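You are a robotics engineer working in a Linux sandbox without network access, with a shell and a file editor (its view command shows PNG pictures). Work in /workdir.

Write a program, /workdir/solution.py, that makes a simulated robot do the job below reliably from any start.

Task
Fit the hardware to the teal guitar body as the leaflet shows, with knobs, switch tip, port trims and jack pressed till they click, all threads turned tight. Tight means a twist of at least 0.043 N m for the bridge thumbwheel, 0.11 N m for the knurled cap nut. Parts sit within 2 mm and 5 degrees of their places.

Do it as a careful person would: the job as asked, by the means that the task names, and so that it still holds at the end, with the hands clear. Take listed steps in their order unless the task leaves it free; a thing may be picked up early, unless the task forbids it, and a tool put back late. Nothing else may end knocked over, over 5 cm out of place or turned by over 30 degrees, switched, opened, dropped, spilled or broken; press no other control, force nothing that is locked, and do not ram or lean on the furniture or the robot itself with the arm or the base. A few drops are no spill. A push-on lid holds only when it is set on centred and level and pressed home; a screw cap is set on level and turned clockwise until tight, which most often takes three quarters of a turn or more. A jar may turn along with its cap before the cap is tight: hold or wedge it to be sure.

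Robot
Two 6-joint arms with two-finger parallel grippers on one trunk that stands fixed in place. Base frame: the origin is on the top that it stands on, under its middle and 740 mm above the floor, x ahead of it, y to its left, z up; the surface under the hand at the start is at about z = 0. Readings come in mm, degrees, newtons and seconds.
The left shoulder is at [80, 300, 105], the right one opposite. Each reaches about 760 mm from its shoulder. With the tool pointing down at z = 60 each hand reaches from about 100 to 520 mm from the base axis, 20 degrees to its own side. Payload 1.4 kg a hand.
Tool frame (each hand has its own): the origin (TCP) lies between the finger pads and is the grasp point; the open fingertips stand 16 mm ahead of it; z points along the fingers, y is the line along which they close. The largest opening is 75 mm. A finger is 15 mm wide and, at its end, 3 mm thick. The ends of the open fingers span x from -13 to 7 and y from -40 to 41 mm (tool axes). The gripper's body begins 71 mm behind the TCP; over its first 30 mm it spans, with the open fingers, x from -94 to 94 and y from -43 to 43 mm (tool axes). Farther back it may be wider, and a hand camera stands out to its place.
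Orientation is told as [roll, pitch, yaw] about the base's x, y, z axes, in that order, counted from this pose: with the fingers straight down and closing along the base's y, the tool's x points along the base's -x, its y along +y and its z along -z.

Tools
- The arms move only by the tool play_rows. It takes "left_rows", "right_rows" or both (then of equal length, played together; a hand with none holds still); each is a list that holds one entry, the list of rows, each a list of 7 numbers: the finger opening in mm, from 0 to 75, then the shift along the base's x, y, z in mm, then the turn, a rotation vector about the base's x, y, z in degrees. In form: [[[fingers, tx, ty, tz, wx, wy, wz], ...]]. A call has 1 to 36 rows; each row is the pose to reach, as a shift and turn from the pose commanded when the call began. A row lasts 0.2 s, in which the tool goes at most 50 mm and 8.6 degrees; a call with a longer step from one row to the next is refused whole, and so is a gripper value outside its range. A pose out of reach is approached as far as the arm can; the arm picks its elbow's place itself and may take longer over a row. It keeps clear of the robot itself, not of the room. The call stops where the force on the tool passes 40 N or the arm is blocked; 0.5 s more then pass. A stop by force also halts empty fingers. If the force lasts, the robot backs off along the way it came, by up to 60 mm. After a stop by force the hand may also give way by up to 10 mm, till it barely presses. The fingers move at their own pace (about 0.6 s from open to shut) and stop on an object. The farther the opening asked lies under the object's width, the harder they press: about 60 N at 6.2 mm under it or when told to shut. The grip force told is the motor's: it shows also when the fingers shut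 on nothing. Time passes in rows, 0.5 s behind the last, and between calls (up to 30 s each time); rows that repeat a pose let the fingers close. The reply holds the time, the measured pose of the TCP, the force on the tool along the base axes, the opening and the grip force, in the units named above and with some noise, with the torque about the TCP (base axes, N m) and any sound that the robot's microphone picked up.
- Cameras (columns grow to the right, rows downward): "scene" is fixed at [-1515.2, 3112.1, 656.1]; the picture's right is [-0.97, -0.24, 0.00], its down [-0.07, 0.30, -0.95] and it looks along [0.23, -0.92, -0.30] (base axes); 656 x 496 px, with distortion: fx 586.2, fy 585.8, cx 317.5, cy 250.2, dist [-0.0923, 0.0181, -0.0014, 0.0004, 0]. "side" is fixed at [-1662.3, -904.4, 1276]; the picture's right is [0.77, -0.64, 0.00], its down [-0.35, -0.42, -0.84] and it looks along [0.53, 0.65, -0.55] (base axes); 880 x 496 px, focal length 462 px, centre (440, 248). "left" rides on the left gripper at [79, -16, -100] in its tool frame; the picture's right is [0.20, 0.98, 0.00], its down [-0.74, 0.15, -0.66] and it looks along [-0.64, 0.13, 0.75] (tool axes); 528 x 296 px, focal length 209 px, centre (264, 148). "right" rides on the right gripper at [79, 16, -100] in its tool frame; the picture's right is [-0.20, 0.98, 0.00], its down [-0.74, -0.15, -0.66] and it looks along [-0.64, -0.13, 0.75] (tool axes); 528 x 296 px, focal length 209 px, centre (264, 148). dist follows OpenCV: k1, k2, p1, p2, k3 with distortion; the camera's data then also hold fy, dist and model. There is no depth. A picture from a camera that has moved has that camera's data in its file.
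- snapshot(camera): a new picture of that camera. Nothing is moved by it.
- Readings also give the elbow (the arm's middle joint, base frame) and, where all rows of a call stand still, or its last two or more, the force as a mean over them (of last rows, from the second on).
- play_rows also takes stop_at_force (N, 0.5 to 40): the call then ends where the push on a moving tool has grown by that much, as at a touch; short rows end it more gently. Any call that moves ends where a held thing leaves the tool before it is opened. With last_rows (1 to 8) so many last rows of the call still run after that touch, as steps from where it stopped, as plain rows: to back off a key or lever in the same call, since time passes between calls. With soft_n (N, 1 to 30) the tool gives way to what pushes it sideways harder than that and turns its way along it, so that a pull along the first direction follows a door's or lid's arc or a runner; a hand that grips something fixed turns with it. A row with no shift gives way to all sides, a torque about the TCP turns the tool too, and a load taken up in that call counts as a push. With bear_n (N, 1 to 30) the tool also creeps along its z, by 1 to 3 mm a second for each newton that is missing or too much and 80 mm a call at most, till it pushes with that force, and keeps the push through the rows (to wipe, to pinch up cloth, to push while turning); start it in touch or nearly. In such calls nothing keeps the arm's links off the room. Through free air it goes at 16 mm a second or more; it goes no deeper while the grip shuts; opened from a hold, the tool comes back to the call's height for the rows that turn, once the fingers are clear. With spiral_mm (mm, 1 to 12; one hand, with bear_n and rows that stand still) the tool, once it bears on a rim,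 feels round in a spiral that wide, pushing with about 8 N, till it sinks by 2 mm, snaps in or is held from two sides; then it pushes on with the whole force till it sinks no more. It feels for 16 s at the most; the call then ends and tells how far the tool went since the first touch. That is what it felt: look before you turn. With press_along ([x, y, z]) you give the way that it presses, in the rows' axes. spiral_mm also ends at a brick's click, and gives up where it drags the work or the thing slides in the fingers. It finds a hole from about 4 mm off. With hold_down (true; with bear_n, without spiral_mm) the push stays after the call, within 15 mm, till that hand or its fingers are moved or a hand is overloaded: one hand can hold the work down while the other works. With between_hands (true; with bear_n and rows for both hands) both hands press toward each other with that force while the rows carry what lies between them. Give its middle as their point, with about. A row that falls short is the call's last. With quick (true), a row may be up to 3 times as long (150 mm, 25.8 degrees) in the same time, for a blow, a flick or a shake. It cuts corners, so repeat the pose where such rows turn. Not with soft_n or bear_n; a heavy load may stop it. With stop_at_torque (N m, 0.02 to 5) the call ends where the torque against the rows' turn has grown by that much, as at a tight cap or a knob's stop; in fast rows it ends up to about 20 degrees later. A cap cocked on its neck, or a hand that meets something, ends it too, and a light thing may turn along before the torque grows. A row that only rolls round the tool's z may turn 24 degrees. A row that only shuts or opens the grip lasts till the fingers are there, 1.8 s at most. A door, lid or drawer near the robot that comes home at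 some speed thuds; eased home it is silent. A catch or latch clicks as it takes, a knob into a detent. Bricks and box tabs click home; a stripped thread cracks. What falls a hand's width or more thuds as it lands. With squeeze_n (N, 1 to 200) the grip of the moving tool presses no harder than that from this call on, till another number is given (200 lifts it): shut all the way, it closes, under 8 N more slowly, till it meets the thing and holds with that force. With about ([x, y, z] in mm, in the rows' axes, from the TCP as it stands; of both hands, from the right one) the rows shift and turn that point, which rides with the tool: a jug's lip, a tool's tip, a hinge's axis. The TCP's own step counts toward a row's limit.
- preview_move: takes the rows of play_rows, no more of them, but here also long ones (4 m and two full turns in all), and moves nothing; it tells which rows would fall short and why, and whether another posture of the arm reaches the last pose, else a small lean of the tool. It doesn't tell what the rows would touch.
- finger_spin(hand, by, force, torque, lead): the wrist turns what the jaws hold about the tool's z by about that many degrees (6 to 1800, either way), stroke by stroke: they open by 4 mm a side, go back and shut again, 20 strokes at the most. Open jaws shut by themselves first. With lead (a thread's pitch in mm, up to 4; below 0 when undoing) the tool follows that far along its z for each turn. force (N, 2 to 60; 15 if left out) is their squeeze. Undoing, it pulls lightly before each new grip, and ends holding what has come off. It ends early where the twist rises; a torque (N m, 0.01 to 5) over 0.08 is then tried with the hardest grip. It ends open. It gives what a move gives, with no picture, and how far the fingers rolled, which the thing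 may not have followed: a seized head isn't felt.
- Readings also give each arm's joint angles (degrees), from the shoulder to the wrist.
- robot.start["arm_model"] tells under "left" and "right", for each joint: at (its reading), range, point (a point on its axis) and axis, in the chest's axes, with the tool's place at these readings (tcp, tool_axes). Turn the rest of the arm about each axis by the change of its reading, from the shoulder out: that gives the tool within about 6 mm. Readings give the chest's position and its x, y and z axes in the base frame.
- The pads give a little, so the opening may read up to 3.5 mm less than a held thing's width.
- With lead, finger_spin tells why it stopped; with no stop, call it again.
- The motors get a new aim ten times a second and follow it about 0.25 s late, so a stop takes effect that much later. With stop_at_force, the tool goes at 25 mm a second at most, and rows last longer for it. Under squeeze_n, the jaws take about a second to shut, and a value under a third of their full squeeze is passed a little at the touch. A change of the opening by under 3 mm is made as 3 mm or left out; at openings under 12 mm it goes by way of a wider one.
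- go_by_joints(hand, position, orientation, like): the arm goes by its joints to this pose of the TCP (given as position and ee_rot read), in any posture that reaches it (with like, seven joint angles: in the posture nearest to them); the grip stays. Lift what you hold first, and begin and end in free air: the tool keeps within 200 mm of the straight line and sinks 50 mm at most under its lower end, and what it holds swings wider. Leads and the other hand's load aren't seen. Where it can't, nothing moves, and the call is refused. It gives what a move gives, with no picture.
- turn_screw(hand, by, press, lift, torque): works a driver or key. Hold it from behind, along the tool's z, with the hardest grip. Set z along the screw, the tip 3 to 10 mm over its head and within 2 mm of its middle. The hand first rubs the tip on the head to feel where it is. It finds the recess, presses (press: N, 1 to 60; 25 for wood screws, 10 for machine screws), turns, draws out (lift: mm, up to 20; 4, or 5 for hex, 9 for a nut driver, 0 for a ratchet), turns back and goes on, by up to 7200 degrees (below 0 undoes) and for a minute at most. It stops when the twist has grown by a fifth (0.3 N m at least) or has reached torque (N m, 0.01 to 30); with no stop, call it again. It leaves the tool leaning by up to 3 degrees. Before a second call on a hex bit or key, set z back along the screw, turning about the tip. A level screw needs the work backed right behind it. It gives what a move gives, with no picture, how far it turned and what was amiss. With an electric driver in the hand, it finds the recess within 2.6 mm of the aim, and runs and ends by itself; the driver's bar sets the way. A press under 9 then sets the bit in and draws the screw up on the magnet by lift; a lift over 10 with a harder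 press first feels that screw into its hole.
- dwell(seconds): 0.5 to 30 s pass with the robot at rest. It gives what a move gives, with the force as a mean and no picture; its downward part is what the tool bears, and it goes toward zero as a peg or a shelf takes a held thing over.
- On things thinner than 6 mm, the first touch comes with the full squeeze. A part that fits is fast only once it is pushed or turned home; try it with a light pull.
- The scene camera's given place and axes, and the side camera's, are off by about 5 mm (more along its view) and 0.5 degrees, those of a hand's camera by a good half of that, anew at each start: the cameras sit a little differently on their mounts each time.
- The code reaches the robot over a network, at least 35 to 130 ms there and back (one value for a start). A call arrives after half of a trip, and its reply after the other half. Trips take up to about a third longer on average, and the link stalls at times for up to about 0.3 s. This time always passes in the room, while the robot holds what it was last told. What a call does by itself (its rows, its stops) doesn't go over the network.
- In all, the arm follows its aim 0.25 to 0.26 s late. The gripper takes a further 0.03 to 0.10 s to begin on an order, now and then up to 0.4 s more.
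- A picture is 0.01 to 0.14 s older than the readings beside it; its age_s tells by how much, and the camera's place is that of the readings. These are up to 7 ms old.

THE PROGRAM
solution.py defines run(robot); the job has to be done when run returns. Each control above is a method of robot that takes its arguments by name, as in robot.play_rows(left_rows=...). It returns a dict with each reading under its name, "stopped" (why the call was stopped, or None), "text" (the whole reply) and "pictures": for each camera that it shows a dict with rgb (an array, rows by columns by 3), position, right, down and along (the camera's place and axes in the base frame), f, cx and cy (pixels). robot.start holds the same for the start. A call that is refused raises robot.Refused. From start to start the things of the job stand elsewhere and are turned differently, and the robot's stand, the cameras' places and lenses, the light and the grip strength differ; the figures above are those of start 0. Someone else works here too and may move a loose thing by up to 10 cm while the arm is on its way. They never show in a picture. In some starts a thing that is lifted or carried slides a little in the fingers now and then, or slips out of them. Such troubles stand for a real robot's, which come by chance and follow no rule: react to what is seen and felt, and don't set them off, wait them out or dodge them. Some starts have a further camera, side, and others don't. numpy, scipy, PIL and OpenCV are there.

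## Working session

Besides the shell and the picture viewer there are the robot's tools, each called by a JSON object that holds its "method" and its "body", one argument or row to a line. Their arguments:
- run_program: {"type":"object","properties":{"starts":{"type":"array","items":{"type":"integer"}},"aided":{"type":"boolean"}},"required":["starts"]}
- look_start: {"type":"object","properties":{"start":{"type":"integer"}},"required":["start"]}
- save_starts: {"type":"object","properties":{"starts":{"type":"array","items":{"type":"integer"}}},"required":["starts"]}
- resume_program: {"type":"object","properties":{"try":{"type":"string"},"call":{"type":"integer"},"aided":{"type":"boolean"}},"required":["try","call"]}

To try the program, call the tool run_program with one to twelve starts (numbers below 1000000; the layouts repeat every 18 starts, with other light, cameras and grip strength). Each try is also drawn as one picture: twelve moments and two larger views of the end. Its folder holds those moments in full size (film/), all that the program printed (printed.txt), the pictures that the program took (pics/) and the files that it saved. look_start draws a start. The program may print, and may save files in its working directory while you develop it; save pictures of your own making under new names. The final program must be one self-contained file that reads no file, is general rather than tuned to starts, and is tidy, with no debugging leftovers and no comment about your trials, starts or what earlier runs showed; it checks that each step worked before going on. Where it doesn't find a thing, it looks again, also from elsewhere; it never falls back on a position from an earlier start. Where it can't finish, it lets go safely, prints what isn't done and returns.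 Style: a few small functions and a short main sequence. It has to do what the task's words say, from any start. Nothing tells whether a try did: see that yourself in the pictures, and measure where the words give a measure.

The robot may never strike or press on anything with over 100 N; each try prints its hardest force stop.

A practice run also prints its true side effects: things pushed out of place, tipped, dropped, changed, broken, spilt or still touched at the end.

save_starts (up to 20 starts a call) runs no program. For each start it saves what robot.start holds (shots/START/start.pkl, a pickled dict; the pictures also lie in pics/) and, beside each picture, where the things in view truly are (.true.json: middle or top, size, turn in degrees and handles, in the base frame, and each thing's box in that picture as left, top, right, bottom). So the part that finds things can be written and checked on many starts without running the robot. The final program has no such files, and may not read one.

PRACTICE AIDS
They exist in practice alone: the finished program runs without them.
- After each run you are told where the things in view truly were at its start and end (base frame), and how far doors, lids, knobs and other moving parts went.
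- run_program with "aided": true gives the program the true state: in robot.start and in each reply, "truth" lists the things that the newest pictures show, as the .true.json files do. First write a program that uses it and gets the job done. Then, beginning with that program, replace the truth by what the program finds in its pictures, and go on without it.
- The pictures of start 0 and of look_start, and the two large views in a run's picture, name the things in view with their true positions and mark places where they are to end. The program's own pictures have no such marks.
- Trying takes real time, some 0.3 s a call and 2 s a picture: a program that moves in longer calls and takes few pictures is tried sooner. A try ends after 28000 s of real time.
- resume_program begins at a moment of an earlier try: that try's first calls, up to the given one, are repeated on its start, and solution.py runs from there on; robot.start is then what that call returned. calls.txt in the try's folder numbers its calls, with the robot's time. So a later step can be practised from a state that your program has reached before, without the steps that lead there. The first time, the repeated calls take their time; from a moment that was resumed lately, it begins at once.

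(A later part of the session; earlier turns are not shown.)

```bash
cd /workdir/dev && cat p3_shapes.py p4_gauge.py lab.py shapefit.py
```

```text
BODY_TOP = 40
POSTS, STUDS = [(x, 45) for x in (37, -37)], [(x, 100) for x in (42, -42)]
BODY = ([mark(0, y, 35.7, 20, 3, 0, WARM) for y in (0, -84)] + [mark(-95, 48, 12.8, 75.6, 5, 0, WARM)]
        + [spot(x, y, radius, 0, WARM) for x, y, radius in ((116.1, 65.1, 12.3), (108.1, 26, 16.3), (93.1, -18, 12.3), (-137.1, 63, 7.6))]
        + [piece for x, y in POSTS for piece in (drum(x, y, 6.1, [(0, 0), (2.2, 0)], WARM), drum(x, y, 2, [(2.2, 0), (17, 0)], None))]
        + [piece for x, y in STUDS for piece in (drum(x, y, 7.1, [(0, 0), (3.2, 0)], WARM), drum(x, y, 3, [(3.2, 0), (17, 0)], None))])


# ------------------------------------------------------------------------------------ calibration

def twists(poses):
    return np.c_[poses[:, :3, 3], Rotation.from_matrix(poses[:, :3, :3]).as_rotvec(degrees=True)]


def gravity_torques(joints):
    """Roughly what the arm's own weight puts on each joint, in N m."""
    frames = chain(joints)
    masses = ((2, 1.5, (140, 0, 50)), (3, 0.9, (0, 0, -50)), (5, 0.7, (-10, 0, -85)))
    torques = np.zeros((len(frames[0]), 6))
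    for link, mass, centre in masses:
        place = frames[link][:, :3] @ np.r_[centre, 1]
        for joint in range(link + 1):
            moment = np.cross(place - frames[joint][:, :3, 3], (0, 0, -0.00981 * mass))
            torques[:, joint] += (moment * (frames[joint][:, :3, :3] @ AXES[joint])).sum(1)
    return torques


class Gauge:
    """Learns from pictures where an arm's tool and camera truly are at given joint readings.

    Its state holds, per joint, an offset, a give under load, slack taken up by the load and slack
    taken up by the last move; then the errors of the shoulder's and of the camera's pose.
    """
    USUAL = np.r_[np.zeros(6), 0, 0.03, 0.07, 0.05, 0, 0, 0, 0.1, 0, 0.1, 0.15, 0,
                  -0.07, -0.02, 0, 0, -0.04, -0.04, np.zeros(12)]
    SPREAD = np.r_[1, 1, 1.5, 3, 2.5, 3.5, 0.01, 0.04, 0.07, 0.1, 0.4, 0.4, 0.01, 0.1, 0.05, 0.12, 0.15, 0.3,
                   0.04, 0.03, 0.02, 0.02, 0.05, 0.04, 12, 12, 8, 0.3, 0.3, 0.3, 2.5, 2.5, 2.5, 0.25, 0.25, 0.25]
    NOISE = np.diag(np.array([0.35, 0.35, 0.35, 0.09, 0.09, 0.09]) ** 2)

    def __init__(self, shoulder, mount):
        self.shoulder, self.given_mount = shoulder, mount
        self.state, self.doubt = self.USUAL.copy(), np.diag(self.SPREAD ** 2)
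        self.sightings, self.finger_sightings = [], []

    def bends(self, joints, ways, state):
        load = gravity_torques(joints)
        return state[:6] + state[6:12] * load + state[12:18] * np.tanh(load / 0.2) + state[18:24] * ways

    def base(self, state=None):
        state = self.state if state is None else state
        return self.shoulder @ pose(state[24:27], state[27:30])

    def mount(self, state=None):
        state = self.state if state is None else state
        return stepped(self.given_mount, state[30:])

    def tools(self, joints, ways=0, state=None):
        state = self.state if state is None else state
        return self.base(state) @ chain(joints + self.bends(joints, ways, state))[-1]

    def joints_for(self, tool, ways=0):
        """The readings at which the tool truly has this pose; None if it is out of reach."""
        true = solve_joints(inv(self.base()) @ tool)
        return None if true is None else true - self.bends(true - self.state[:6], ways, self.state)[0]

    def camera_doubt(self, joints):
        """How far the camera may be from where it is reckoned, as shifts and turns."""
        cameras = np.array([self.tools(joints, 0, self.state + step)[0] @ self.mount(self.state + step)
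                            for step in np.vstack([np.zeros(36), 0.01 * np.eye(36)])])
        slopes = np.array([step_to(cameras[0], camera) for camera in cameras[1:]]) / 0.01
        return np.sqrt(np.diag(slopes.T @ self.doubt @ slopes + self.NOISE))

    def add(self, joints, ways, camera, certainty):
        """Takes in the camera's pose as a picture gave it; without joints, its pose on the tool."""
        weight = certainty @ np.linalg.inv(np.eye(6) + self.NOISE * (0.2 if joints is None else 1) @ certainty)
        values, vectors = np.linalg.eigh((weight + weight.T) / 2)
        root = (vectors * np.sqrt(values.clip(0))).T
        if joints is None:
            self.finger_sightings.append((camera, root))
        else:
            self.sightings.append((joints, ways, camera, root))

    def misses(self, state):
        mount, rows = self.mount(state), [np.zeros((0, 6))]
        if self.sightings:
            joints, ways, seen, roots = map(np.array, zip(*self.sightings))
            reckoned = self.tools(joints, ways, state) @ mount
            steps = twists(reckoned[:, :3, :3] @ seen[:, :3].transpose(0, 2, 1)[:, :3] @ np.eye(3, 4))
            steps[:, :3] = reckoned[:, :3, 3] - seen[:, :3, 3]
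            rows.append(np.einsum('nij,nj->ni', roots, steps))
        rows += [[root @ step_to(seen, mount)] for seen, root in self.finger_sightings]
        return np.vstack(rows)

    def solve(self, rounds=3):
        prior = np.diag(self.SPREAD ** -2.0)
        for _ in range(rounds):
            misses = self.misses(self.state)
            trust = 1 / np.sqrt(1 + (misses ** 2).sum(1, keepdims=True) / max(15, 3 * np.median((misses ** 2).sum(1))))
            slopes = np.array([((self.misses(self.state + step) - misses) * trust).ravel() / 0.01
                               for step in 0.01 * np.eye(36)]).T
            self.doubt = np.linalg.inv(slopes.T @ slopes + prior)
            self.state -= self.doubt @ (slopes.T @ (misses * trust).ravel() + prior @ (self.state - self.USUAL))
import sys; sys.path.insert(0,'/workdir/dev')
for _f in ('p1_geo','p2_vision','p3_shapes','p4_gauge'):
    exec(compile(open(f'/workdir/dev/{_f}.py').read(),f'/workdir/dev/{_f}.py','exec'))
from util import load,mont
import pickle,time
np.set_printoptions(precision=2,suppress=True,linewidth=200)
SIDE={'left':1,'right':-1}
def read_pose(r,h):
    T=np.eye(4);T[:3,:3]=Rotation.from_euler('xyz',r[h+'_ee_rot'],degrees=True).as_matrix();T=T@DOWN;T[:3,3]=r[h+'_position'];return T
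def cam_pose(p):
    T=np.eye(4);T[:3,:3]=Rotation.from_matrix(np.array([p['right'],p['down'],p['along']]).T).as_matrix();T[:3,3]=p['position'];return T
def shots(run,h):
    """old-style logs: list of dicts with joints, ways, picture"""
    L=load(run);sh=pose((60,300*SIDE[h],105));out=[]
    cmd=read_pose(L[0][2],h);qb=solve_joints(inv(sh)@cmd);qc=qb
    for i,(n,k,r) in enumerate(L):
        if n=='play_rows' and h+'_rows' in k:
            for row in k[h+'_rows'][0]:
                c=stepped(cmd,np.array(row[1:])); q=solve_joints(inv(sh)@c)
                if q is not None: qc=q; qb=np.clip(qb,qc-0.5,qc+0.5)
            cmd=c
        if n=='play_rows': last=r
        if n=='snapshot' and h in r['pictures']:
            out.append(dict(i=i,tag=k.get('tag','body'),q=solve_joints(inv(sh)@read_pose(last,h)),w=(qc-qb)/0.5,pic=r['pictures'][h],gap=last[h+'_finger_gap'],truth=r.get('truth')))
    return Gauge(sh,inv(read_pose(L[0][2],h))@cam_pose(L[0][2]['pictures'][h])),out
def overlay(view,things,centre=None,half=40,scale=5,rgb=None):
    im=np.clip(view.rgb if rgb is None else rgb,0,255).astype(np.uint8)
    if centre is None: x0,y0,x1,y1=0,0,im.shape[1],im.shape[0]
    else:
        c=view.project(np.array(centre,float)); d=norm(np.array(centre)-view.camera[:3,3]); z=carry(inv(view.camera),centre)[2]
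        hp=int(half*view.f/z); scale=(2*scale*30)/(2*hp)
        x0,y0=int(c[0])-hp,int(c[1])-hp;x1,y1=x0+2*hp,y0+2*hp
    M=np.array([[scale,0,-(x0-0.5)*scale-0.5],[0,scale,-(y0-0.5)*scale-0.5]])
    out=cv2.warpAffine(im,M,(int(round((x1-x0)*scale)),int(round((y1-y0)*scale))),flags=cv2.INTER_CUBIC)
    if things:
        P,px,N,t=view.edges(things,spacing=max(5/scale,0.8))
        for (u,v),tt in zip(px,t): cv2.circle(out,(int((u-x0)*scale*8-4),int((v-y0)*scale*8-4)),6,[(255,0,255),(255,0,0),(0,255,0),(0,128,255),(255,255,0),(0,255,255)][tt],-1,cv2.LINE_AA,3)
    return out
from lab import *
def shapefit(make,params,items,rounds=(3,2,2,1.5,1.5,1.5),cam_sd=(0.5,0.1),free=None,show=True,bias_sd=0.1):
    """params: name->(value, sd). items: list of dict(view, group) ; group: dict(T, sd(6))"""
    names=list(params); p0=np.array([params[k][0] for k in names],float); sd=np.array([params[k][1] for k in names],float); p=p0.copy()
    groups=[]; 
    for it in items:
        if not any(it['group'] is g for g in groups): groups.append(it['group']); it['group']['x']=np.zeros(6); it['group']['T0']=it['group']['T']
        it.setdefault('cam0',it['view'].camera); it.setdefault('c',np.zeros(6))
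    n=len(p); N=n+6*len(groups)+1; bias=0
    for reach in rounds:
        mk=lambda v:make(type('P',(),dict(zip(names,v))))
        shape=mk(p); D=[[(b.points-a.points)/0.01 for a,b in zip(shape,mk(p+0.01*e))] for e in np.eye(n)]
        D=[np.array([d[k] for d in D]) for k in range(len(shape))]
        coded=[Piece(s.points,None if s.tone is None else 100+k,s.solid) for k,s in enumerate(shape)]
        obs=[]
        for it in items:
            v=it['view'];g=it['group'];T=g['T']
            P,px,Nn,code=v.edges([(coded,T)],1.2)
            if len(P)<4: obs.append(None); continue
            k=code-100; tones=np.array([shape[j].tone for j in k])
            off,clear=v.nearest_edges(px,Nn,tones,reach)
            loc=carry(inv(v.camera),P); pull=(np.c_[Nn,-(Nn*loc[:,:2]).sum(1)/loc[:,2]]*v.f/loc[:,2:])@v.camera[:3,:3].T
            J=np.zeros((len(P),N)); Pl=carry(inv(T),P); pl=pull@T[:3,:3]
            for j in set(k):
                m=k==j; near=norm(Pl[m][:,None]-shape[j].points[None]).argmin(1)
                J[m,:n]=np.einsum('pnk,nk->np',D[j][:,near],pl[m])
            gi=n+6*[g is h for h in groups].index(True)
            J[:,gi:gi+6]=np.c_[pl,np.radians(np.cross(Pl,pl))]; J[:,-1]=1
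            Jc=-np.c_[pull,np.radians(np.cross(P-v.camera[:3,3],pull))]
            obs.append((J,Jc,off-bias,clear,k))
        pri=np.r_[sd,np.concatenate([g['sd'] for g in groups]),bias_sd]**-2.0; x=np.r_[p-p0,np.concatenate([g['x'] for g in groups]),bias]
        pc=np.repeat(cam_sd,3)**-2.0; d=np.zeros(N); dc=[np.zeros(6) for _ in items]
        for width in (reach/2,reach/3,reach/4,reach/4):
            H=np.diag(pri);b=-pri*x;st=[]
            for it,o,c in zip(items,obs,dc):
                if o is None: st.append(None); continue
                J,Jc,off,clear,k=o; w=6*clear/(1+((off-J@d-Jc@c)/width)**2)**2
                A=np.linalg.inv(Jc.T@(Jc*w[:,None])+np.diag(pc));B=Jc.T@(J*w[:,None]);gc=Jc.T@(w*off)-pc*it['c']
                H=H+J.T@(J*w[:,None])-B.T@A@B; b=b+J.T@(w*off)-B.T@A@gc; st.append((A,B,gc))
            d=np.linalg.solve(H,b); dc=[np.zeros(6) if s is None else s[0]@(s[2]-s[1]@d) for s in st]
        p+=d[:n];bias+=d[-1]
        for j,g in enumerate(groups): g['x']+=d[n+6*j:n+6*j+6]; g['T']=g['T0']@pose(g['x'][:3],g['x'][3:])
        for it,c in zip(items,dc): it['c']=it['c']+c; it['view'].camera=stepped(it['cam0'],it['c'])
    if show:
        cov=np.sqrt(np.diag(np.linalg.inv(H)))
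        print(' '.join(f'{k}={v:.2f}'+(f'(±{c:.1f})' if c>0.15 else '') for k,v,c in zip(names,p,cov)),'bias %.2f'%bias)
        R=np.concatenate([o[2]-o[0]@d-o[1]@c for o,c in zip(obs,dc) if o]);C=np.concatenate([o[3] for o in obs if o]);K=np.concatenate([o[4] for o in obs if o])
        print(' support/mad per piece:',' '.join(f'{j}:{np.mean(C[K==j]*(abs(R[K==j])<0.8)):.2f}/{np.median(abs(R[K==j])):.2f}' for j in sorted(set(K))))
    return dict(zip(names,p)),mk(p)
```

```bash
cd /workdir/dev && cat t_parts0.py t_parts1.py t_parts2.py t_parts3.py util.py; echo ------; cat t_body.py t_cal.py t_cal2.py; echo -----; cat t_ba.py t_ba2.py; echo ----; cat t_fing2.py layouts.py
```

```text
from t_cal import *
D=pickle.load(open('../tmp/cal.pkl','rb'))
def views(k,h,tag):
    out=[]
    for s in D[k,h]:
        if s['tag']==tag: v=View(s['pic'],s['C']); finger_mask(v); out.append(v)
    return out
def upright(v,X,half,n=310):
    z=np.array(X,float)-v.camera[:3,3];z/=norm(z);x=np.cross(z,[0,0,1.]);x/=norm(x);y=np.cross(z,x);s=np.linspace(-half,half,n)
    px=(v.project(np.array(X)+s[None,:,None]*x+s[:,None,None]*y)-.5).astype(np.float32)
    return cv2.remap(v.rgb,px[...,0],px[...,1],cv2.INTER_CUBIC).clip(0,255).astype(np.uint8)
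if __name__=='__main__':
    ims=[]
    for k,h,tag,X,half in(('2','right','black',(283,-317,12),48),('9','right','silver',(291,-142,12),48),('2','right','wheel',(399,-371,23),50),('9','right','tip',(316,-328,25),40)):
        ims+=[upright(v,X,half) for v in views(k,h,tag)[:6]]
    mont(ims,6,'../tmp/a.png')
from t_parts0 import *
from shapefit import shapefit
def dots(p,tone): return [spot(s*p.dx,(k-2.5)*p.dy,p.dr,p.dz,tone) for s in(1,-1) for k in range(6)]
M={
'black':(lambda p:[block(0,0,p.hx,p.hy,p.r,[(1,0),(p.h,0)],DARK)]+dots(p,LIGHT),dict(hx=(18.8,.5),hy=(35,.5),r=(6,1),h=(22,.5),dx=(9.5,.5),dy=(10,.5),dr=(2.5,.5),dz=(22.3,.5)),[('2','right','black',flat(283,-317,0,170))]),
'silver':(lambda p:[block(0,0,p.hx,p.hy,p.r,[(0,0),(p.h,0)],COOL),mark(0,0,p.hx-p.e,p.hy-p.e,p.r,p.h,LIGHT)]+dots(p,DARK),dict(hx=(19,.5),hy=(35,.5),r=(5,.4),h=(22,.5),e=(.3,.3),dx=(9.5,.5),dy=(10,.5),dr=(2.5,.5),dz=(22.3,.5)),[('9','right','silver',flat(291,-142,0,-152))]),
'ring':(lambda p:[block(0,0,p.hx,p.hy,p.r,[(0,0),(p.h,0)],LIGHT),mark(0,0,p.ix,p.iy,p.ir,p.h,DARK),mark(0,0,p.hx,p.hy,p.r,p.h,LIGHT)],dict(hx=(23,.3),hy=(45.5,.3),r=(3,.3),h=(7.5,.7),ix=(19.6,1),iy=(35.6,1),ir=(2,.5)),[('2','right','ring',flat(330,-474,0,-129)),('9','right','ring',flat(366,-254,0,-89))]),
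'knob':(lambda p:[drum(0,0,p.r,[(0,0),(p.h-2.5,p.e),(p.h,p.c)],DARK)],dict(r=(9.5,.3),h=(18,.3),e=(0,.5),c=(1.5,1)),[('2','left','knob',flat(387,498,0))]),
'large':(lambda p:[drum(0,0,p.r,[(p.f,0),(p.f+1.5,0),(p.h,p.c)],GOLD),drum(0,0,p.pr,[(0,p.pc),(1.5,0),(p.f,0)],GOLD),spot(0,0,p.ir,p.iz,DARK)],dict(r=(19.5,.3),f=(12,1),h=(15,.3),c=(1.5,1),pr=(16,1),pc=(1,1),ir=(13,1),iz=(15,1)),[('2','left','large',flat(432,438,0))]),
'wheel':(lambda p:[drum(0,0,p.r,[(0,0),(p.h,0)],GOLD),spot(0,0,p.ir,p.h,DARK),spot(0,0,p.r-p.e,p.h,ANY)],dict(r=(9,.3),h=(6,.3),ir=(2.7,.5),e=(.3,.3)),[('2','right','wheel',flat(359,-374,20)),('2','right','wheel',flat(399,-371,20))]),
'nut':(lambda p:[drum(0,0,p.r,[(0,0),(p.h-2.5,0),(p.h,p.c)],COOL),spot(0,0,p.r-p.c,p.h,ANY)],dict(r=(8,.3),h=(14,.3),c=(1.3,1)),[('9','right','tip',flat(296.5,-330,20)),('2','right','wheel',flat(439,-368,20))]),
'tip':(lambda p:[drum(0,0,p.r,[(0,p.a),(10,0),(13.5,p.b),(p.h-1,p.c),(p.h,3.5)],GOLD)],dict(r=(5,.3),h=(17,.3),a=(.5,.5),b=(.3,.5),c=(2,1)),[('9','right','tip',flat(336,-325,20))]),
}
def run(name,M=M,views=views,nv=3,sd=(3,3,3,1,1,3)):
    make,P,occ=M[name]; S=make(type('P',(),{k:v[0] for k,v in P.items()})); items=[];gs=[];size=max(norm(s.points[:,:2]).max() for s in S);top=max(s.points[:,2].max() for s in S)
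    for k,h,tag,T in occ:
        vs=views(k,h,tag); sh=[]
        for v in vs:
            sc,d=slide(v,[(S,T)],carry(T,(0,0,top/2)),8); sh.append(d)
        g=dict(T=shifted(T,*np.median(sh,0)),sd=sd,truth=T); gs.append(g); items+=[dict(view=v,group=g) for v in vs]
    print(name,end=': '); r,S=shapefit(make,P,items,(4,3,2,2,1.5,1.5,1.5),cam_sd=(.4,.1))
    print('   off truth',*[step_to(g['truth'],g['T']) for g in gs])
    items.sort(key=lambda it:-len(it['view'].edges([(S,it['group']['T'])])[0]))
    return [cv2.resize(overlay(it['view'],[(S,it['group']['T'])],carry(it['group']['T'],(0,0,top/2)),size*1.1+6,5),(300,300)) for it in items[:nv]]
if __name__=='__main__':
    ims=[]
    for name in sys.argv[1:] or M: ims+=run(name)
    mont(ims,6,'../tmp/a.png')
from t_parts1 import *
for name,fix in(('black',dict(hx=18.8,hy=34.8,dx=9.55,dy=10.1)),('silver',dict(hx=19,hy=35,dx=9.5,dy=10.1)),('ring',dict(h=8)),('tip',{}),('large',dict(ir=13.7,iz=15.2))):
    make,P,occ=M[name]; S=make(type('P',(),{k:fix.get(k,v[0]) for k,v in P.items()}))
    for k,h,tag,T in occ:
        T=shifted(T,-1,-4,1)
        for s in D[k,h]:
            if s['tag']!=tag: continue
            v=View(s['pic'],s['C']); finger_mask(v); best=None
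            for dz in(-6,0,6):
                T0=shifted(T,z=dz); sc,d=slide(v,[(S,T0)],carry(T0,(0,0,10)),20); T1=shifted(T0,*d)
                m=fit(v,[(S,T1)],T1,(5,5,5,.3,.3,1),(4,3,2,2,1.5,1.5))
                if best is None or m.support>best[0].support: best=m,m.move@T1
            m,T1=best
            print(name,s['i'],'%.2f'%m.support,m.count,step_to(T,T1),s['q'].round(),s['pic']['age_s'],(cam_pose(s['pic'])[:3,3]-s['C'][:3,3]).round())
from t_parts0 import *
def near(k,h,X,n,tags=None):
    out=[]
    for s in D[k,h]:
        v=View(s['pic'],s['C']); finger_mask(v); px=v.project(np.array(X,float))
        if v.shows(px,12) and carry(inv(v.camera),X)[2]>40 and s['tag']!='other': out.append((norm(np.array(X)-s['C'][:3,3]),len(out),v))
    return [v for d,_,v in sorted(out)[:n]]
if __name__=='__main__':
    ims=[]
    for k,h,X,half,n in(('9','left',(320,428,18),70,3),('9','left',(400,391,18),70,3),('2','left',(382,268,7),62,3),('9','left',(322,517,7),62,1),('9','left',(232,397,7),55,1),('2','left',(123,164,7),55,1)):
        ims+=[upright(v,X,half,440)[70:370] for v in near(k,h,X,n)]
    mont(ims,4,'../tmp/a.png')
import numpy as np, cv2, pickle, glob, os
def load(run):
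    return pickle.load(open(glob.glob(f'/workdir/runs/{run}*')[0]+'/log.pkl','rb'))
def pics(L):
    return [(i,c,p) for i,(n,k,r) in enumerate(L) if n=='snapshot' for c,p in r['pictures'].items()]
def mont(ims,cols,path,scale=1,labels=None):
    ims=[cv2.resize(np.ascontiguousarray(im),None,fx=scale,fy=scale,interpolation=cv2.INTER_CUBIC) if scale!=1 else im.copy() for im in ims]
    H=max(i.shape[0] for i in ims);W=max(i.shape[1] for i in ims)
    out=np.zeros((H*((len(ims)+cols-1)//cols),W*cols,3),np.uint8)
    for k,im in enumerate(ims):
        im=np.ascontiguousarray(im)
        if im.ndim==2: im=np.dstack([im]*3)
        if labels is not None: cv2.putText(im,str(labels[k]),(3,14),0,0.5,(255,255,0),1,cv2.LINE_AA)
        out[k//cols*H:k//cols*H+im.shape[0],k%cols*W:k%cols*W+im.shape[1]]=im
    cv2.imwrite(path,out[:,:,::-1])
def cam_of(p):
    return np.array(p['position'],float),np.array([p['right'],p['down'],p['along']],float).T
def proj(p,X,cam=None):
    t,R=cam or cam_of(p); c=(np.asarray(X,float)-t)@R
    return np.stack([p['cx']+p['f']*c[...,0]/c[...,2],p['cy']+p['f']*c[...,1]/c[...,2]],-1),c[...,2]
def ortho(p,z,x0,x1,y0,y1,res,cam=None):
    xs=np.arange(x1,x0,-res);ys=np.arange(y1,y0,-res)
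    X=np.stack(np.broadcast_arrays(xs[:,None],ys[None,:],np.array(z,float)),-1)
    uv,d=proj(p,X,cam); uv=(uv-0.5).astype(np.float32); uv[d<10]=-5
    return cv2.remap(p['rgb'],uv[...,0],uv[...,1],cv2.INTER_CUBIC)
------
from shapefit import *
from ba0 import fitcam
V,m=pickle.load(open('/workdir/tmp/ba0.pkl','rb'))
def make(p):
    S=[mark(0,0,p.cx,p.cy,p.cr,0,WARM),mark(p.nx,p.ny,p.cx,p.cy,p.cr,p.nz,WARM),mark(p.sx,p.sy,p.shx,p.shy,p.sr,p.sz,WARM),
      spot(p.ax,p.ay,p.ar,p.az,WARM),spot(p.bx,p.by,p.br,p.bz,WARM),spot(p.dx,p.dy,p.ar,p.dz,WARM),spot(p.jx,p.jy,p.jr,p.jz,WARM)]
    for s in(1,-1):
        S+=[drum(p.px0+s*p.px,p.py,p.pfr,[(0,0),(p.pfh,0)],WARM),drum(p.px0+s*p.px,p.py,p.pr,[(p.pfh,0),(p.ph-1.5,0),(p.ph,p.pc)],ANY),
            drum(p.tx0+s*p.tx,p.ty,p.tfr,[(0,0),(p.tfh,0)],WARM),drum(p.tx0+s*p.tx,p.ty,p.tr,[(p.tfh,0),(p.th-1.5,0),(p.th,p.tc)],ANY)]
    return S
P=dict(cx=(35.7,1),cy=(19.9,1),cr=(3,.2),nx=(0,1),ny=(-84,.001),nz=(0,.01),sx=(-95,2),sy=(48,2),shx=(12.8,1),shy=(75.6,1),sr=(5,.3),sz=(0,.01),ax=(116,2),ay=(65,2),ar=(12.2,1),az=(0,.01),bx=(108,2),by=(26,2),br=(16.2,1),bz=(0,.01),dx=(93,2),dy=(-18,2),dz=(0,.01),jx=(-137,2),jy=(63,2),jr=(7.5,1),jz=(0,.01),
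 pc=(.5,.5),tc=(.5,.5),px0=(0,2),px=(37,2),py=(45,3),pfr=(6,1),pfh=(1,1),pr=(2,1),ph=(18,2),tx0=(0,2),tx=(41,2),ty=(101,3),tfr=(7,1),tfh=(2,1),tr=(2.5,1),th=(18,2))
g=dict(T=np.eye(4),sd=[1e-3]*6); items=[]
for p in V:
    if p['rms']>0.2: continue
    C=np.eye(4);C[:3,:3]=p['cam'][1];C[:3,3]=(p['cam'][0]-[m[0],m[1],0])*0.9865
    items.append(dict(view=View(p,C),group=g))

items=items[::2]
r,S=shapefit(make,P,items,cam_sd=(3,1))
items.sort(key=lambda it:norm(it['view'].camera[:3,3]-(0,70,0)))
mont([overlay(it['view'],[(S,np.eye(4))] if k%2 else None,(0,72,0),62,7) for it in items[:6] for k in(0,1)],4,'../tmp/a.png')
from lab import *
def warm_teal(c):
    return ramp(c[...,1],-0.15,0.1),ramp(c[...,1],-0.15,-0.3)
def find_body(view,guess):
    """coarse: returns camera correction"""
    best=(0,None)
    for dz in(-12,0,12):
        T=shifted(guess,z=dz); sc,sh=slide(view,[(BODY,T)],T[:3,3]+(-20,30,0),26)
        if sc>best[0]: best=(sc,shifted(T,*sh))
    return best
def finger_mask(view):
    view.hidden[150:,60:480]=1; view.hidden[100:][view.rgb[100:].max(-1)<60]=1
def calibrate(run,h,by,verbose=True,nmax=99):
    G,S=shots(run,h); B=flat(350,by+6,BODY_TOP); res=[]
    for s in [s for s in S if s['tag']=='body'][:nmax]:
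        C=G.tools(s['q'],s['w'])[0]@G.mount(); v=View(s['pic'],C); finger_mask(v); d=G.camera_doubt(s['q'])
        T=B
        if d[3:].max()>0.5:
            sc,T=find_body(v,B)
            if T is None: continue
        fr=pose(C[:3,3]); m=fit(v,[(BODY,T)],fr,3*d,(10,7,5,3,2,1.5) if d[3:].max()>0.5 else (4,2.5,1.5,1.5))
        Ct=B@inv(m.move@T)@C
        if verbose: print(s['i'],'doubt',d,'sup %.2f'%m.support,m.count,step_to(C,Ct))
        if m.support>0.45 and m.count>150: G.add(s['q'],s['w'],Ct,m.certainty); G.solve(2)
    G.solve(); return G,S,B
if __name__=='__main__':
    out={}
    for run,by in(('006_start2',1),('006_start9',101)):
        for h in SIDE:
            t=time.time();G,S,B=calibrate(run,h,by,run=='006_start2' and h=='right'); print(run,h,len(G.sightings),'t',round(time.time()-t,1),'chi',(G.misses(G.state)**2).sum(1).round());print(G.state.reshape(6,6)[[0,4,5]].ravel(),'\n sd',np.sqrt(np.diag(G.doubt))[30:])
from t_cal import *
out={}
for run,by in(('006_start2',1),('006_start9',101)):
    for h in SIDE:
        G,S,B=calibrate(run,h,by,False)
        for s in S: s['C']=G.tools(s['q'],s['w'])[0]@G.mount(); s['mount']=G.mount()
        out[run[-1],h]=S
pickle.dump(out,open('../tmp/cal.pkl','wb'))
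-----
from t_parts1 import *
import t_cal
FIX={'black':dict(hx=18.8,hy=34.8,dx=9.55,dy=10.1),'silver':dict(hx=19,hy=35,dx=9.5,dy=10.1),'ring':dict(h=8),'large':dict(ir=13.7,iz=15.2),'knob':{},'nut':{},'wheel':{},'tip':{}}
SH={n:M[n][0](type('P',(),{k:FIX[n].get(k,v[0]) for k,v in M[n][1].items()})) for n in FIX}
lay=pickle.load(open('../tmp/layouts.pkl','rb'))
data={}
for run,k,by in(('006_start2','2',1),('006_start9','9',101),('005_start2','2',1),('005_start6','6',301),('005_start13','13',-299)):
  for h in SIDE:
    if not any(n=='snapshot' and h in r['pictures'] for n,kk,r in load(run)): continue
    G,S,B=calibrate(run,h,by,False); obs=[]
    things=[('body',BODY,B)]+[(t['k'],SH[t['k']],flat(t['centre'][0]-1,t['centre'][1]-4,t['foot_top_z'][0]+1.5,t['yaw'])) for t in lay[int(k)] if t['k'] in ('black','silver','ring','knob','large')]
    for s in S:
        if s['tag'] in('finger','other'): continue
        C=G.tools(s['q'],s['w'])[0]@G.mount(); v=View(s['pic'],C); finger_mask(v)
        for j,(n,shape,T) in enumerate(things):
            d=norm(T[:3,3]-C[:3,3])
            if d>(450 if n=='body' else 260) or len(v.edges([(shape,T)])[0])<(200 if n=='body' else 40): continue
            T1=T
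            if n!='body': sc,sh=slide(v,[(shape,T)],carry(T,(0,0,10)),10); T1=shifted(T,*sh)
            m=fit(v,[(shape,T1)],pose(C[:3,3]),(4,4,4,.5,.5,.5),(4,3,2,2,1.5,1.5))
            if m.support>(0.45 if n=='large' else 0.7): obs.append(dict(i=s['i'],j=j,q=s['q'],w=s['w'],C=T@inv(m.move@T1)@C,cert=m.certainty))
    data[run,h]=(G.shoulder,G.given_mount,G.state,obs,[(n,T) for n,_,T in things]); print(run,h,len(obs),sum(o['j']>0 for o in obs))
pickle.dump(data,open('../tmp/ba.pkl','wb'))
from lab import *
from scipy.optimize import least_squares
data=pickle.load(open('../tmp/ba.pkl','rb'))
def poses(X):
    T=np.tile(np.eye(4),(len(X),1,1));T[:,:3,:3]=Rotation.from_rotvec(X[:,3:],degrees=True).as_matrix();T[:,:3,3]=X[:,:3];return T
def solve(key,on,show=False):
    sh,mt,x0,obs,things=data[key]; G=Gauge(sh,mt); q=np.array([o['q'] for o in obs]);w=np.array([o['w'] for o in obs]);J=np.array([o['j'] for o in obs]);Cs=np.array([o['C'] for o in obs]);tau=gravity_torques(q)
    roots=[]
    for o in obs:
        W=o['cert']@np.linalg.inv(np.eye(6)+G.NOISE*0.25@o['cert']);a,b=np.linalg.eigh((W+W.T)/2);roots.append((b*np.sqrt(a.clip(0))).T)
    roots=np.array(roots);n=len(things);TT=np.array([T for _,T in things]);TI=np.linalg.inv(TT); qm=np.array([0,20,90,50,0,0])
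    sd=np.r_[G.SPREAD,[1.5]*24,[2]*15,3,1.5,[6,6,.15,3]*n]; sd[27:29]=1
    def res(x,raw=False):
        s=x[:36];e=x[36:60].reshape(4,6);dl=x[60:75].reshape(5,3)*('l' in on);lm=x[77:].reshape(n,4)
        r=np.radians(q-qm);dq=s[:6]+s[6:12]*tau+s[12:18]*np.tanh(tau/0.2)+s[18:24]*w+e[0]*np.sin(r)*('s' in on)+e[1]*(np.cos(r)-1)*('c' in on)+(e[2]*np.sin(2*r)+e[3]*np.cos(2*r))*.3*('2' in on)
        F=chain(q+dq);T=F[-1].copy()
        for k in range(5): T[:,:3,3]+=F[k][:,:3,:3]@dl[k]
        C=G.base(s)@T@G.mount(s)
        L=TT@poses(np.c_[lm[:,:3],np.zeros((n,2)),lm[:,3]]); L[1:,2,3]+=x[75]; L[0]=TT[0]@pose(turn=(0,x[76]*('t' in on),0))
        S=(L@TI)[J]@Cs; d=np.c_[C[:,:3,3]-S[:,:3,3],Rotation.from_matrix(C[:,:3,:3]@S[:,:3,:3].transpose(0,2,1)).as_rotvec(degrees=True)]
        e=np.einsum('nij,nj->ni',roots,d)
        if raw: return e,d
        return np.r_[(e/np.sqrt(1+(e**2).sum(1,keepdims=True)/60)**.7).ravel(),(x-np.r_[G.USUAL,np.zeros(len(x)-36)])/sd]
    r=least_squares(res,np.r_[x0,np.zeros(41+4*n)],max_nfev=12);x=r.x
    if show: print('   off',x[:6],'comp',x[6:12],'sign',x[12:18],'\n   dir',x[18:24],'base',x[24:30],'mount',x[30:36],'\n   sin',x[36:42],'cos',x[42:48],'table z %.2f bodytilt %.2f'%(x[75],x[76]),x[60:75] if 'l' in on else '')
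    return r.cost
if __name__=='__main__':
  for key in data:
    print(key,len(data[key][3]),{on:round(solve(key,on)) for on in('','t','s','sc','sc2','l','scl')}); solve(key,sys.argv[1],True)
----
from t_fing import *
import copy
def fing(p,s):
    mid=[(p.x2,0,p.zm),(p.x3,p.u3,p.zm),(p.x2,p.t2,p.zm),(p.x3,p.t3,p.zm)]
    tip=[(p.x0,0,p.z0),(p.x1,0,p.z0),(p.x0,p.t0,p.z0),(p.x1,p.t0,p.z0)]
    base=[(p.x4,p.u4,-55),(p.x5,p.u5,-55),(p.x4,p.t4,-55),(p.x5,p.t5,-55)]
    return [Piece(np.array(tip+mid)*(1,s,1)+(0,s*p.g,0),DARK),Piece(np.array(mid+base)*(1,s,1)+(0,s*p.g,0),DARK)]
P=dict(g=(0,.01),x0=(5,1),x1=(-5,2),z0=(16,.3),t0=(2,1),zm=(-8,4),x2=(7,1),x3=(-29,4),u3=(1,1),t2=(6,2),t3=(6,2),x4=(7,1),u4=(2,2),t4=(22,3),x5=(-80,8),u5=(3,2),t5=(15,3))
# each finger as own item: shift the camera by the gap, mirror for the other finger
items=[];g=dict(T=np.eye(4),sd=[1e-3]*6);gm=dict(T=np.eye(4),sd=[1e-3]*6)
for k,h,gap,v,tag in FV:
    if gap<15: continue
    for s in(1,-1):
        u=copy.copy(v); u.hidden=v.hidden.copy(); u.hidden[235:]=1; C=shifted(v.camera,y=-s*gap/2)
        if s<0:
            Mi=np.diag([1,-1,1,1.]); C=Mi@C@np.diag([-1,1,1,1.]); u.rgb=np.ascontiguousarray(v.rgb[:,::-1]); u.colour=v.colour[:,::-1]
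        u.camera=C; items.append(dict(view=u,group=g,key=(k,h,round(gap),s)))
r,S=shapefit(lambda p:fing(p,1),P,items,(5,4,3,3,2,2,2,1.5,1.5,1.5,1.5),cam_sd=(.3,.02))
p=type('P',(),r);ims=[]
for k,h,gap,v,tag in FV:
    if tag=='finger' and round(gap/5) in(15,4) and len([1 for i in ims if i[0]==(k,h,round(gap/5))])==0:
        v.rgb=255*(v.rgb/200).clip(0,1)**.6
        ims.append(((k,h,round(gap/5)),overlay(v,[(fing(p,s),pose((0,s*gap/2,0))) for s in(1,-1)],(-5,0,-25),62,7.5)))
mont([i[1] for i in ims],4,'../tmp/a.png',1,[i[0] for i in ims])
import json,glob,pickle,numpy as np
SHORT={'open black pickup':'black','covered silver pickup':'silver','pickup ring':'ring','gold bridge':'bridge','silver tailpiece':'tailpiece','control panel':'panel','black knob':'knob','bridge thumbwheel':'wheel','knurled cap nut':'nut','amber switch tip':'tip','jack socket':'jack','large port trim':'large','small port trim':'small','teal guitar body':'body'}
def layout(s):
    T=[]
    ls=[json.load(open(f))['things'] for f in sorted(glob.glob(f'/workdir/shots/{s}/pics/*.true.json'))]
    for f in glob.glob(f'/workdir/runs/00[4-6]_start{s}/log.pkl'):
        ls+=[r['truth'] for n,k,r in pickle.load(open(f,'rb')) if 'truth' in r]
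    for l in ls:
        for t in l:
            t=dict(t); t['k']=SHORT.get(t['name'],t['name'])
            if 'centre' in t and not any(u['k']==t['k'] and np.linalg.norm(np.subtract(u['centre'],t['centre']))<5 for u in T): T.append(t)
    return T
if __name__=='__main__':
    A={s:layout(s) for s in range(18)}
    pickle.dump(A,open('/workdir/tmp/layouts.pkl','wb'))
    for s,T in A.items():
        n=sum(t['k'] in SHORT.values() for t in T)
        print(s,n,' '.join(f"{t['k'][:4]}({t['centre'][0]:.0f},{t['centre'][1]:.0f}"+(f",{t['yaw']:.0f})" if t['k'] not in('knob','large','small','nut','tip') else ')') for t in T if t['k'] in SHORT.values() and t['k'] not in('nut',)))
    print(set(t['k'] for T in A.values() for t in T))
```

View /workdir/tmp/a.png

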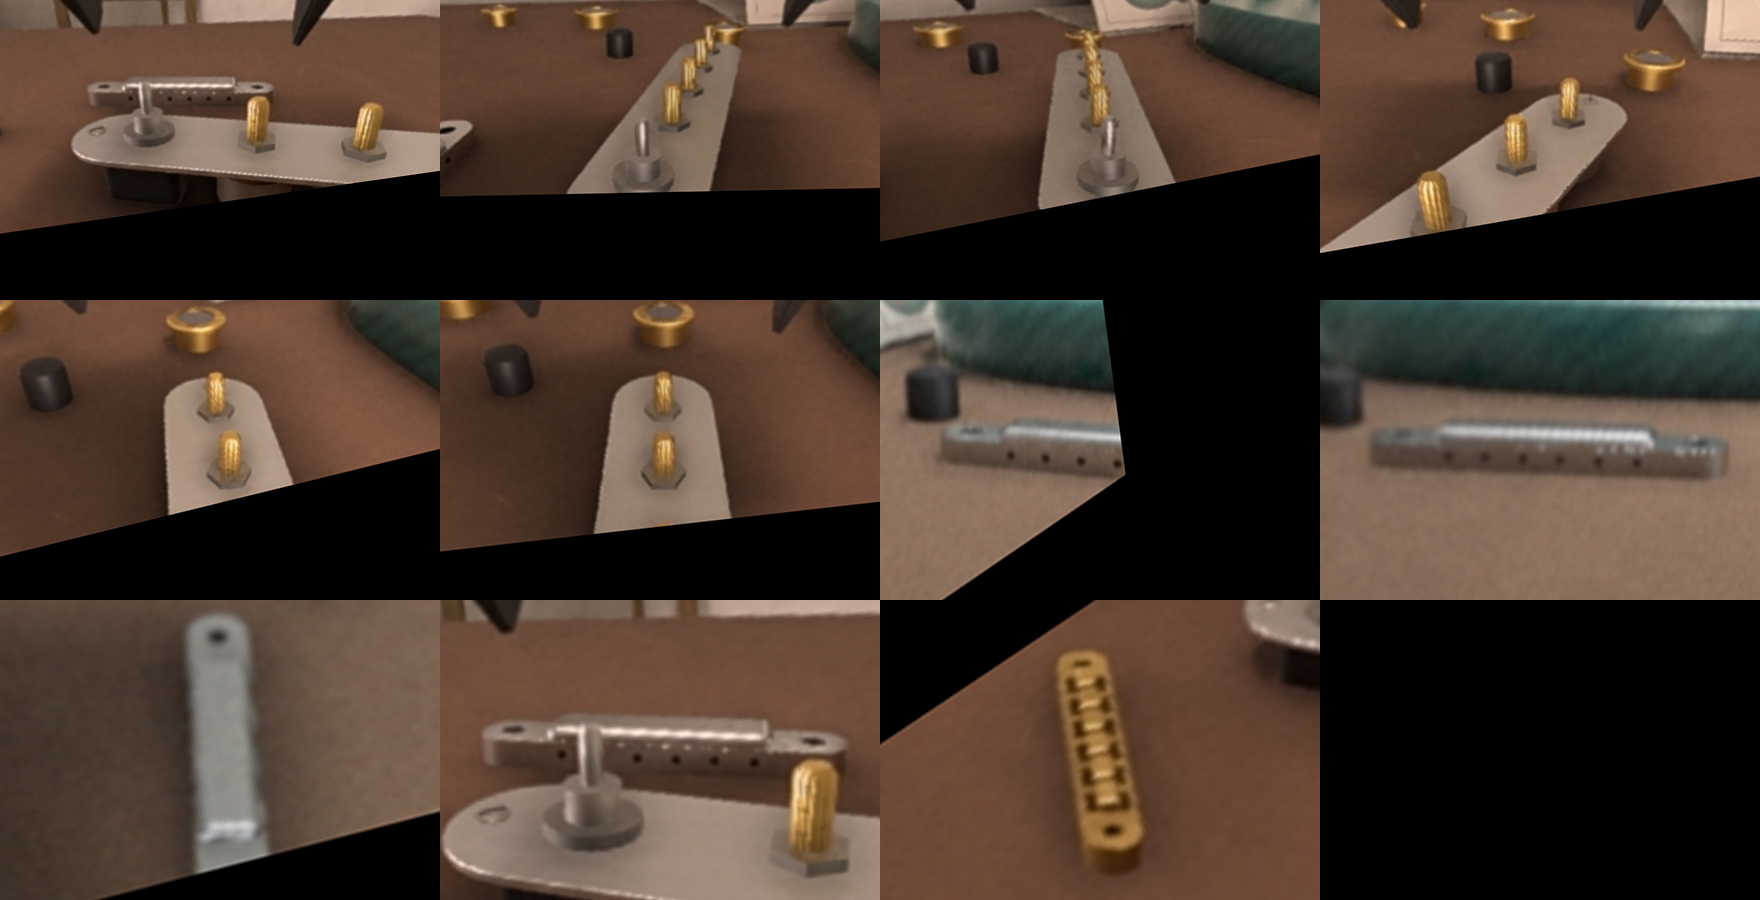

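View /workdir/start0/pics/000_side.png

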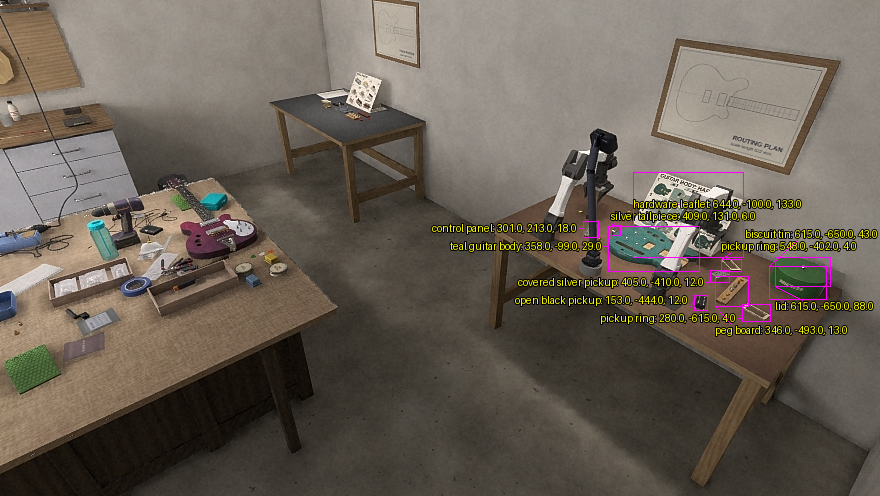

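```bash
cd /workdir && ls runs/004_start13 runs/004_start13/pics | head -60; cat runs/006_start2/printed.txt | head -20; ls runs/006_start2; cat runs/006_start2/calls.txt | head; python3 dev/layouts.py
```

```text
runs/004_start13:
calls.txt
film
film.png
log.pkl
pics
printed.txt
solution.py

runs/004_start13/pics:
000_left.json
000_left.png
000_right.json
000_right.png
000_scene.json
000_scene.png
000_side.json
000_side.png
004_right.json
004_right.png
007_right.json
007_right.png
009_right.json
009_right.png
011_right.json
011_right.png
013_right.json
013_right.png
016_right.json
016_right.png
018_right.json
018_right.png
020_right.json
020_right.png
022_right.json
022_right.png
025_right.json
025_right.png
027_right.json
027_right.png
029_right.json
029_right.png
031_right.json
031_right.png
035_right.json
035_right.png
037_right.json
037_right.png
039_right.json
039_right.png
041_right.json
041_right.png
044_right.json
044_right.png
046_right.json
046_right.png
048_right.json
048_right.png
050_right.json
050_right.png
calls.txt
film
film.png
log.pkl
pics
printed.txt
solution.py
1 2.4 s play_rows
2 3.6 s play_rows
3 6.2 s play_rows
4 6.3 s snapshot
5 8.9 s play_rows
6 9.0 s snapshot
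7 11.8 s play_rows
8 11.9 s snapshot
9 14.9 s play_rows
10 15.0 s snapshot
0 12 blac(153,-444,109) silv(405,-410,73) ring(280,-615,174) ring(548,-402,-38) tail(409,131,-75) pane(301,213,19) knob(402,300) tip(406,-491) larg(432,372) body(358,-99,-90)
1 16 blac(245,-358,2) silv(395,-387,159) ring(96,-457,33) ring(448,-609,-15) brid(142,134,-58) tail(427,125,-77) pane(511,212,9) knob(439,414) knob(552,320) whee(265,-505,-90) whee(305,-505,-90) tip(425,-505) jack(549,-417,-13) smal(485,300)
2 21 blac(283,-317,170) silv(503,-266,168) ring(152,-230,96) ring(330,-474,-129) brid(124,168,-122) tail(383,272,90) pane(565,328,-21) knob(445,533) knob(459,231) knob(387,498) whee(359,-374,-86) whee(399,-371,-86) tip(519,-362) jack(246,-416,71) larg(432,438) body(358,1,-90) knob(204,254) smal(313,407) smal(216,387)
3 16 blac(160,-724,75) silv(392,-541,-177) ring(196,-561,-118) ring(559,-597,-76) brid(291,-92,90) tail(133,73,129) pane(363,-23,5) knob(285,168) knob(415,193) knob(112,-19) knob(483,6) whee(265,-705,-90) whee(305,-705,-90) jack(222,-655,-70)
4 16 blac(126,13,39) silv(419,-82,-20) ring(334,-302,64) ring(564,-87,-49) brid(291,486,-60) tail(322,593,-85) pane(383,758,28) knob(463,601) knob(123,553) knob(427,497) knob(508,450) tip(401,-177) jack(423,-269,-16) smal(182,461) larg(555,616)
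5 12 blac(646,-126,42) silv(129,-44,44) ring(311,-80,-32) ring(435,-126,-126) brid(553,472,-92) tail(547,641,76) pane(405,458,-5) knob(482,528) tip(367,-236) jack(448,-316,-32) larg(161,551) body(358,201,-90)
6 21 blac(442,55,-175) silv(103,-54,-79) ring(60,140,-89) ring(234,-210,50) brid(374,675,3) tail(445,562,-52) pane(558,806,-11) knob(303,531) knob(339,595) tip(451,-42) jack(561,-6,159) larg(244,749) smal(484,640) body(358,301,-90) smal(588,593) knob(89,477) knob(433,780) whee(292,-34,-93) whee(332,-36,-93)
7 12 blac(446,18,89) silv(601,-97,-70) ring(300,-225,8) ring(127,57,80) brid(177,517,77) tail(532,643,29) pane(383,575,40) knob(527,548) tip(432,-88) smal(535,781) body(358,301,-90)
8 13 blac(78,-455,-148) silv(257,-608,-97) ring(325,-809,-132) ring(450,-547,44) brid(352,235,102) tail(525,113,89) pane(436,-79,-1) knob(513,50) knob(477,166) jack(551,-669,150) larg(419,66) smal(186,-59) body(358,-299,-90)
9 21 blac(186,-159,-8) silv(291,-142,-152) ring(366,-254,-89) ring(528,-178,169) brid(233,401,2) tail(323,521,75) pane(358,415,155) knob(229,498) knob(486,431) knob(283,311) tip(336,-325) jack(452,-267,-37) smal(501,348) larg(586,443) smal(608,531) body(358,101,-90) knob(139,209) whee(178,-347,-82) whee(217,-341,-82)
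10 16 blac(418,-553,82) silv(321,-558,-9) ring(75,-517,15) ring(581,-598,-8) brid(458,1,173) tail(353,-32,-142) pane(180,-6,169) knob(442,213) knob(449,-84) knob(75,-124) knob(495,72) whee(194,-718,-101) whee(233,-725,-101) jack(256,-656,-157)
11 13 blac(142,-584,3) silv(407,-580,-81) ring(415,-817,-41) ring(339,-648,90) brid(239,34,150) tail(350,47,91) pane(375,168,-82) knob(533,143) knob(516,-61) jack(334,-539,-32) larg(387,-68) smal(517,67) body(358,-299,-90)
12 16 blac(58,-494,-22) silv(280,-833,-5) ring(290,-537,-98) ring(143,-698,5) brid(62,-157,142) tail(120,79,-1) pane(463,233,171) knob(380,62) knob(227,249) knob(402,2) knob(443,89) whee(284,-705,-88) whee(324,-704,-88) tip(444,-700)
13 21 blac(475,-547,179) silv(399,-631,-110) ring(61,-502,-58) ring(652,-567,62) tail(352,230,-140) pane(361,-46,2) knob(494,-55) jack(381,-542,-51) larg(539,124) smal(442,221) body(358,-299,-90) brid(148,90,-20) knob(216,98) knob(146,-103) knob(96,-106) smal(355,87) whee(319,-772,-65) tip(428,-722) whee(282,-789,-65)
14 16 blac(127,-154,39) silv(392,-398,-113) ring(285,-183,-165) ring(407,-162,-97) brid(557,416,135) tail(346,320,91) pane(374,405,4) knob(464,454) knob(399,547) knob(526,351) tip(425,-305) smal(383,631) larg(293,497) smal(394,495)
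15 16 blac(134,-23,101) silv(289,-289,-88) ring(374,-68,-13) ring(471,-88,-93) brid(363,547,-37) tail(449,442,97) pane(201,616,-109) knob(282,597) knob(438,675) knob(652,570) knob(291,503) tip(399,-200) jack(399,-293,-65) smal(445,541) larg(491,677)
16 16 blac(205,-553,83) silv(119,-522,1) ring(399,-557,-148) ring(554,-614,-73) brid(344,-82,-88) tail(513,31,126) pane(323,-14,3) knob(78,-44) knob(616,157) knob(141,-88) knob(81,-128) whee(221,-706,-89) whee(261,-705,-89) jack(308,-814,13)
17 15 blac(330,-434,-22) silv(502,-148,-175) ring(207,-163,38) ring(326,-164,129) brid(287,489,134) tail(592,571,101) pane(385,368,-4) knob(418,309) knob(515,499) tip(418,-305) jack(478,-371,150) larg(268,586) smal(429,464)
{'peg board', 'small', 'panel', 'tip', 'knob', 'hardware leaflet', 'nut', 'tailpiece', 'large', 'body', 'lid', 'bridge', 'biscuit tin', 'wheel', 'jack', 'silver', 'ring', 'black'}
```

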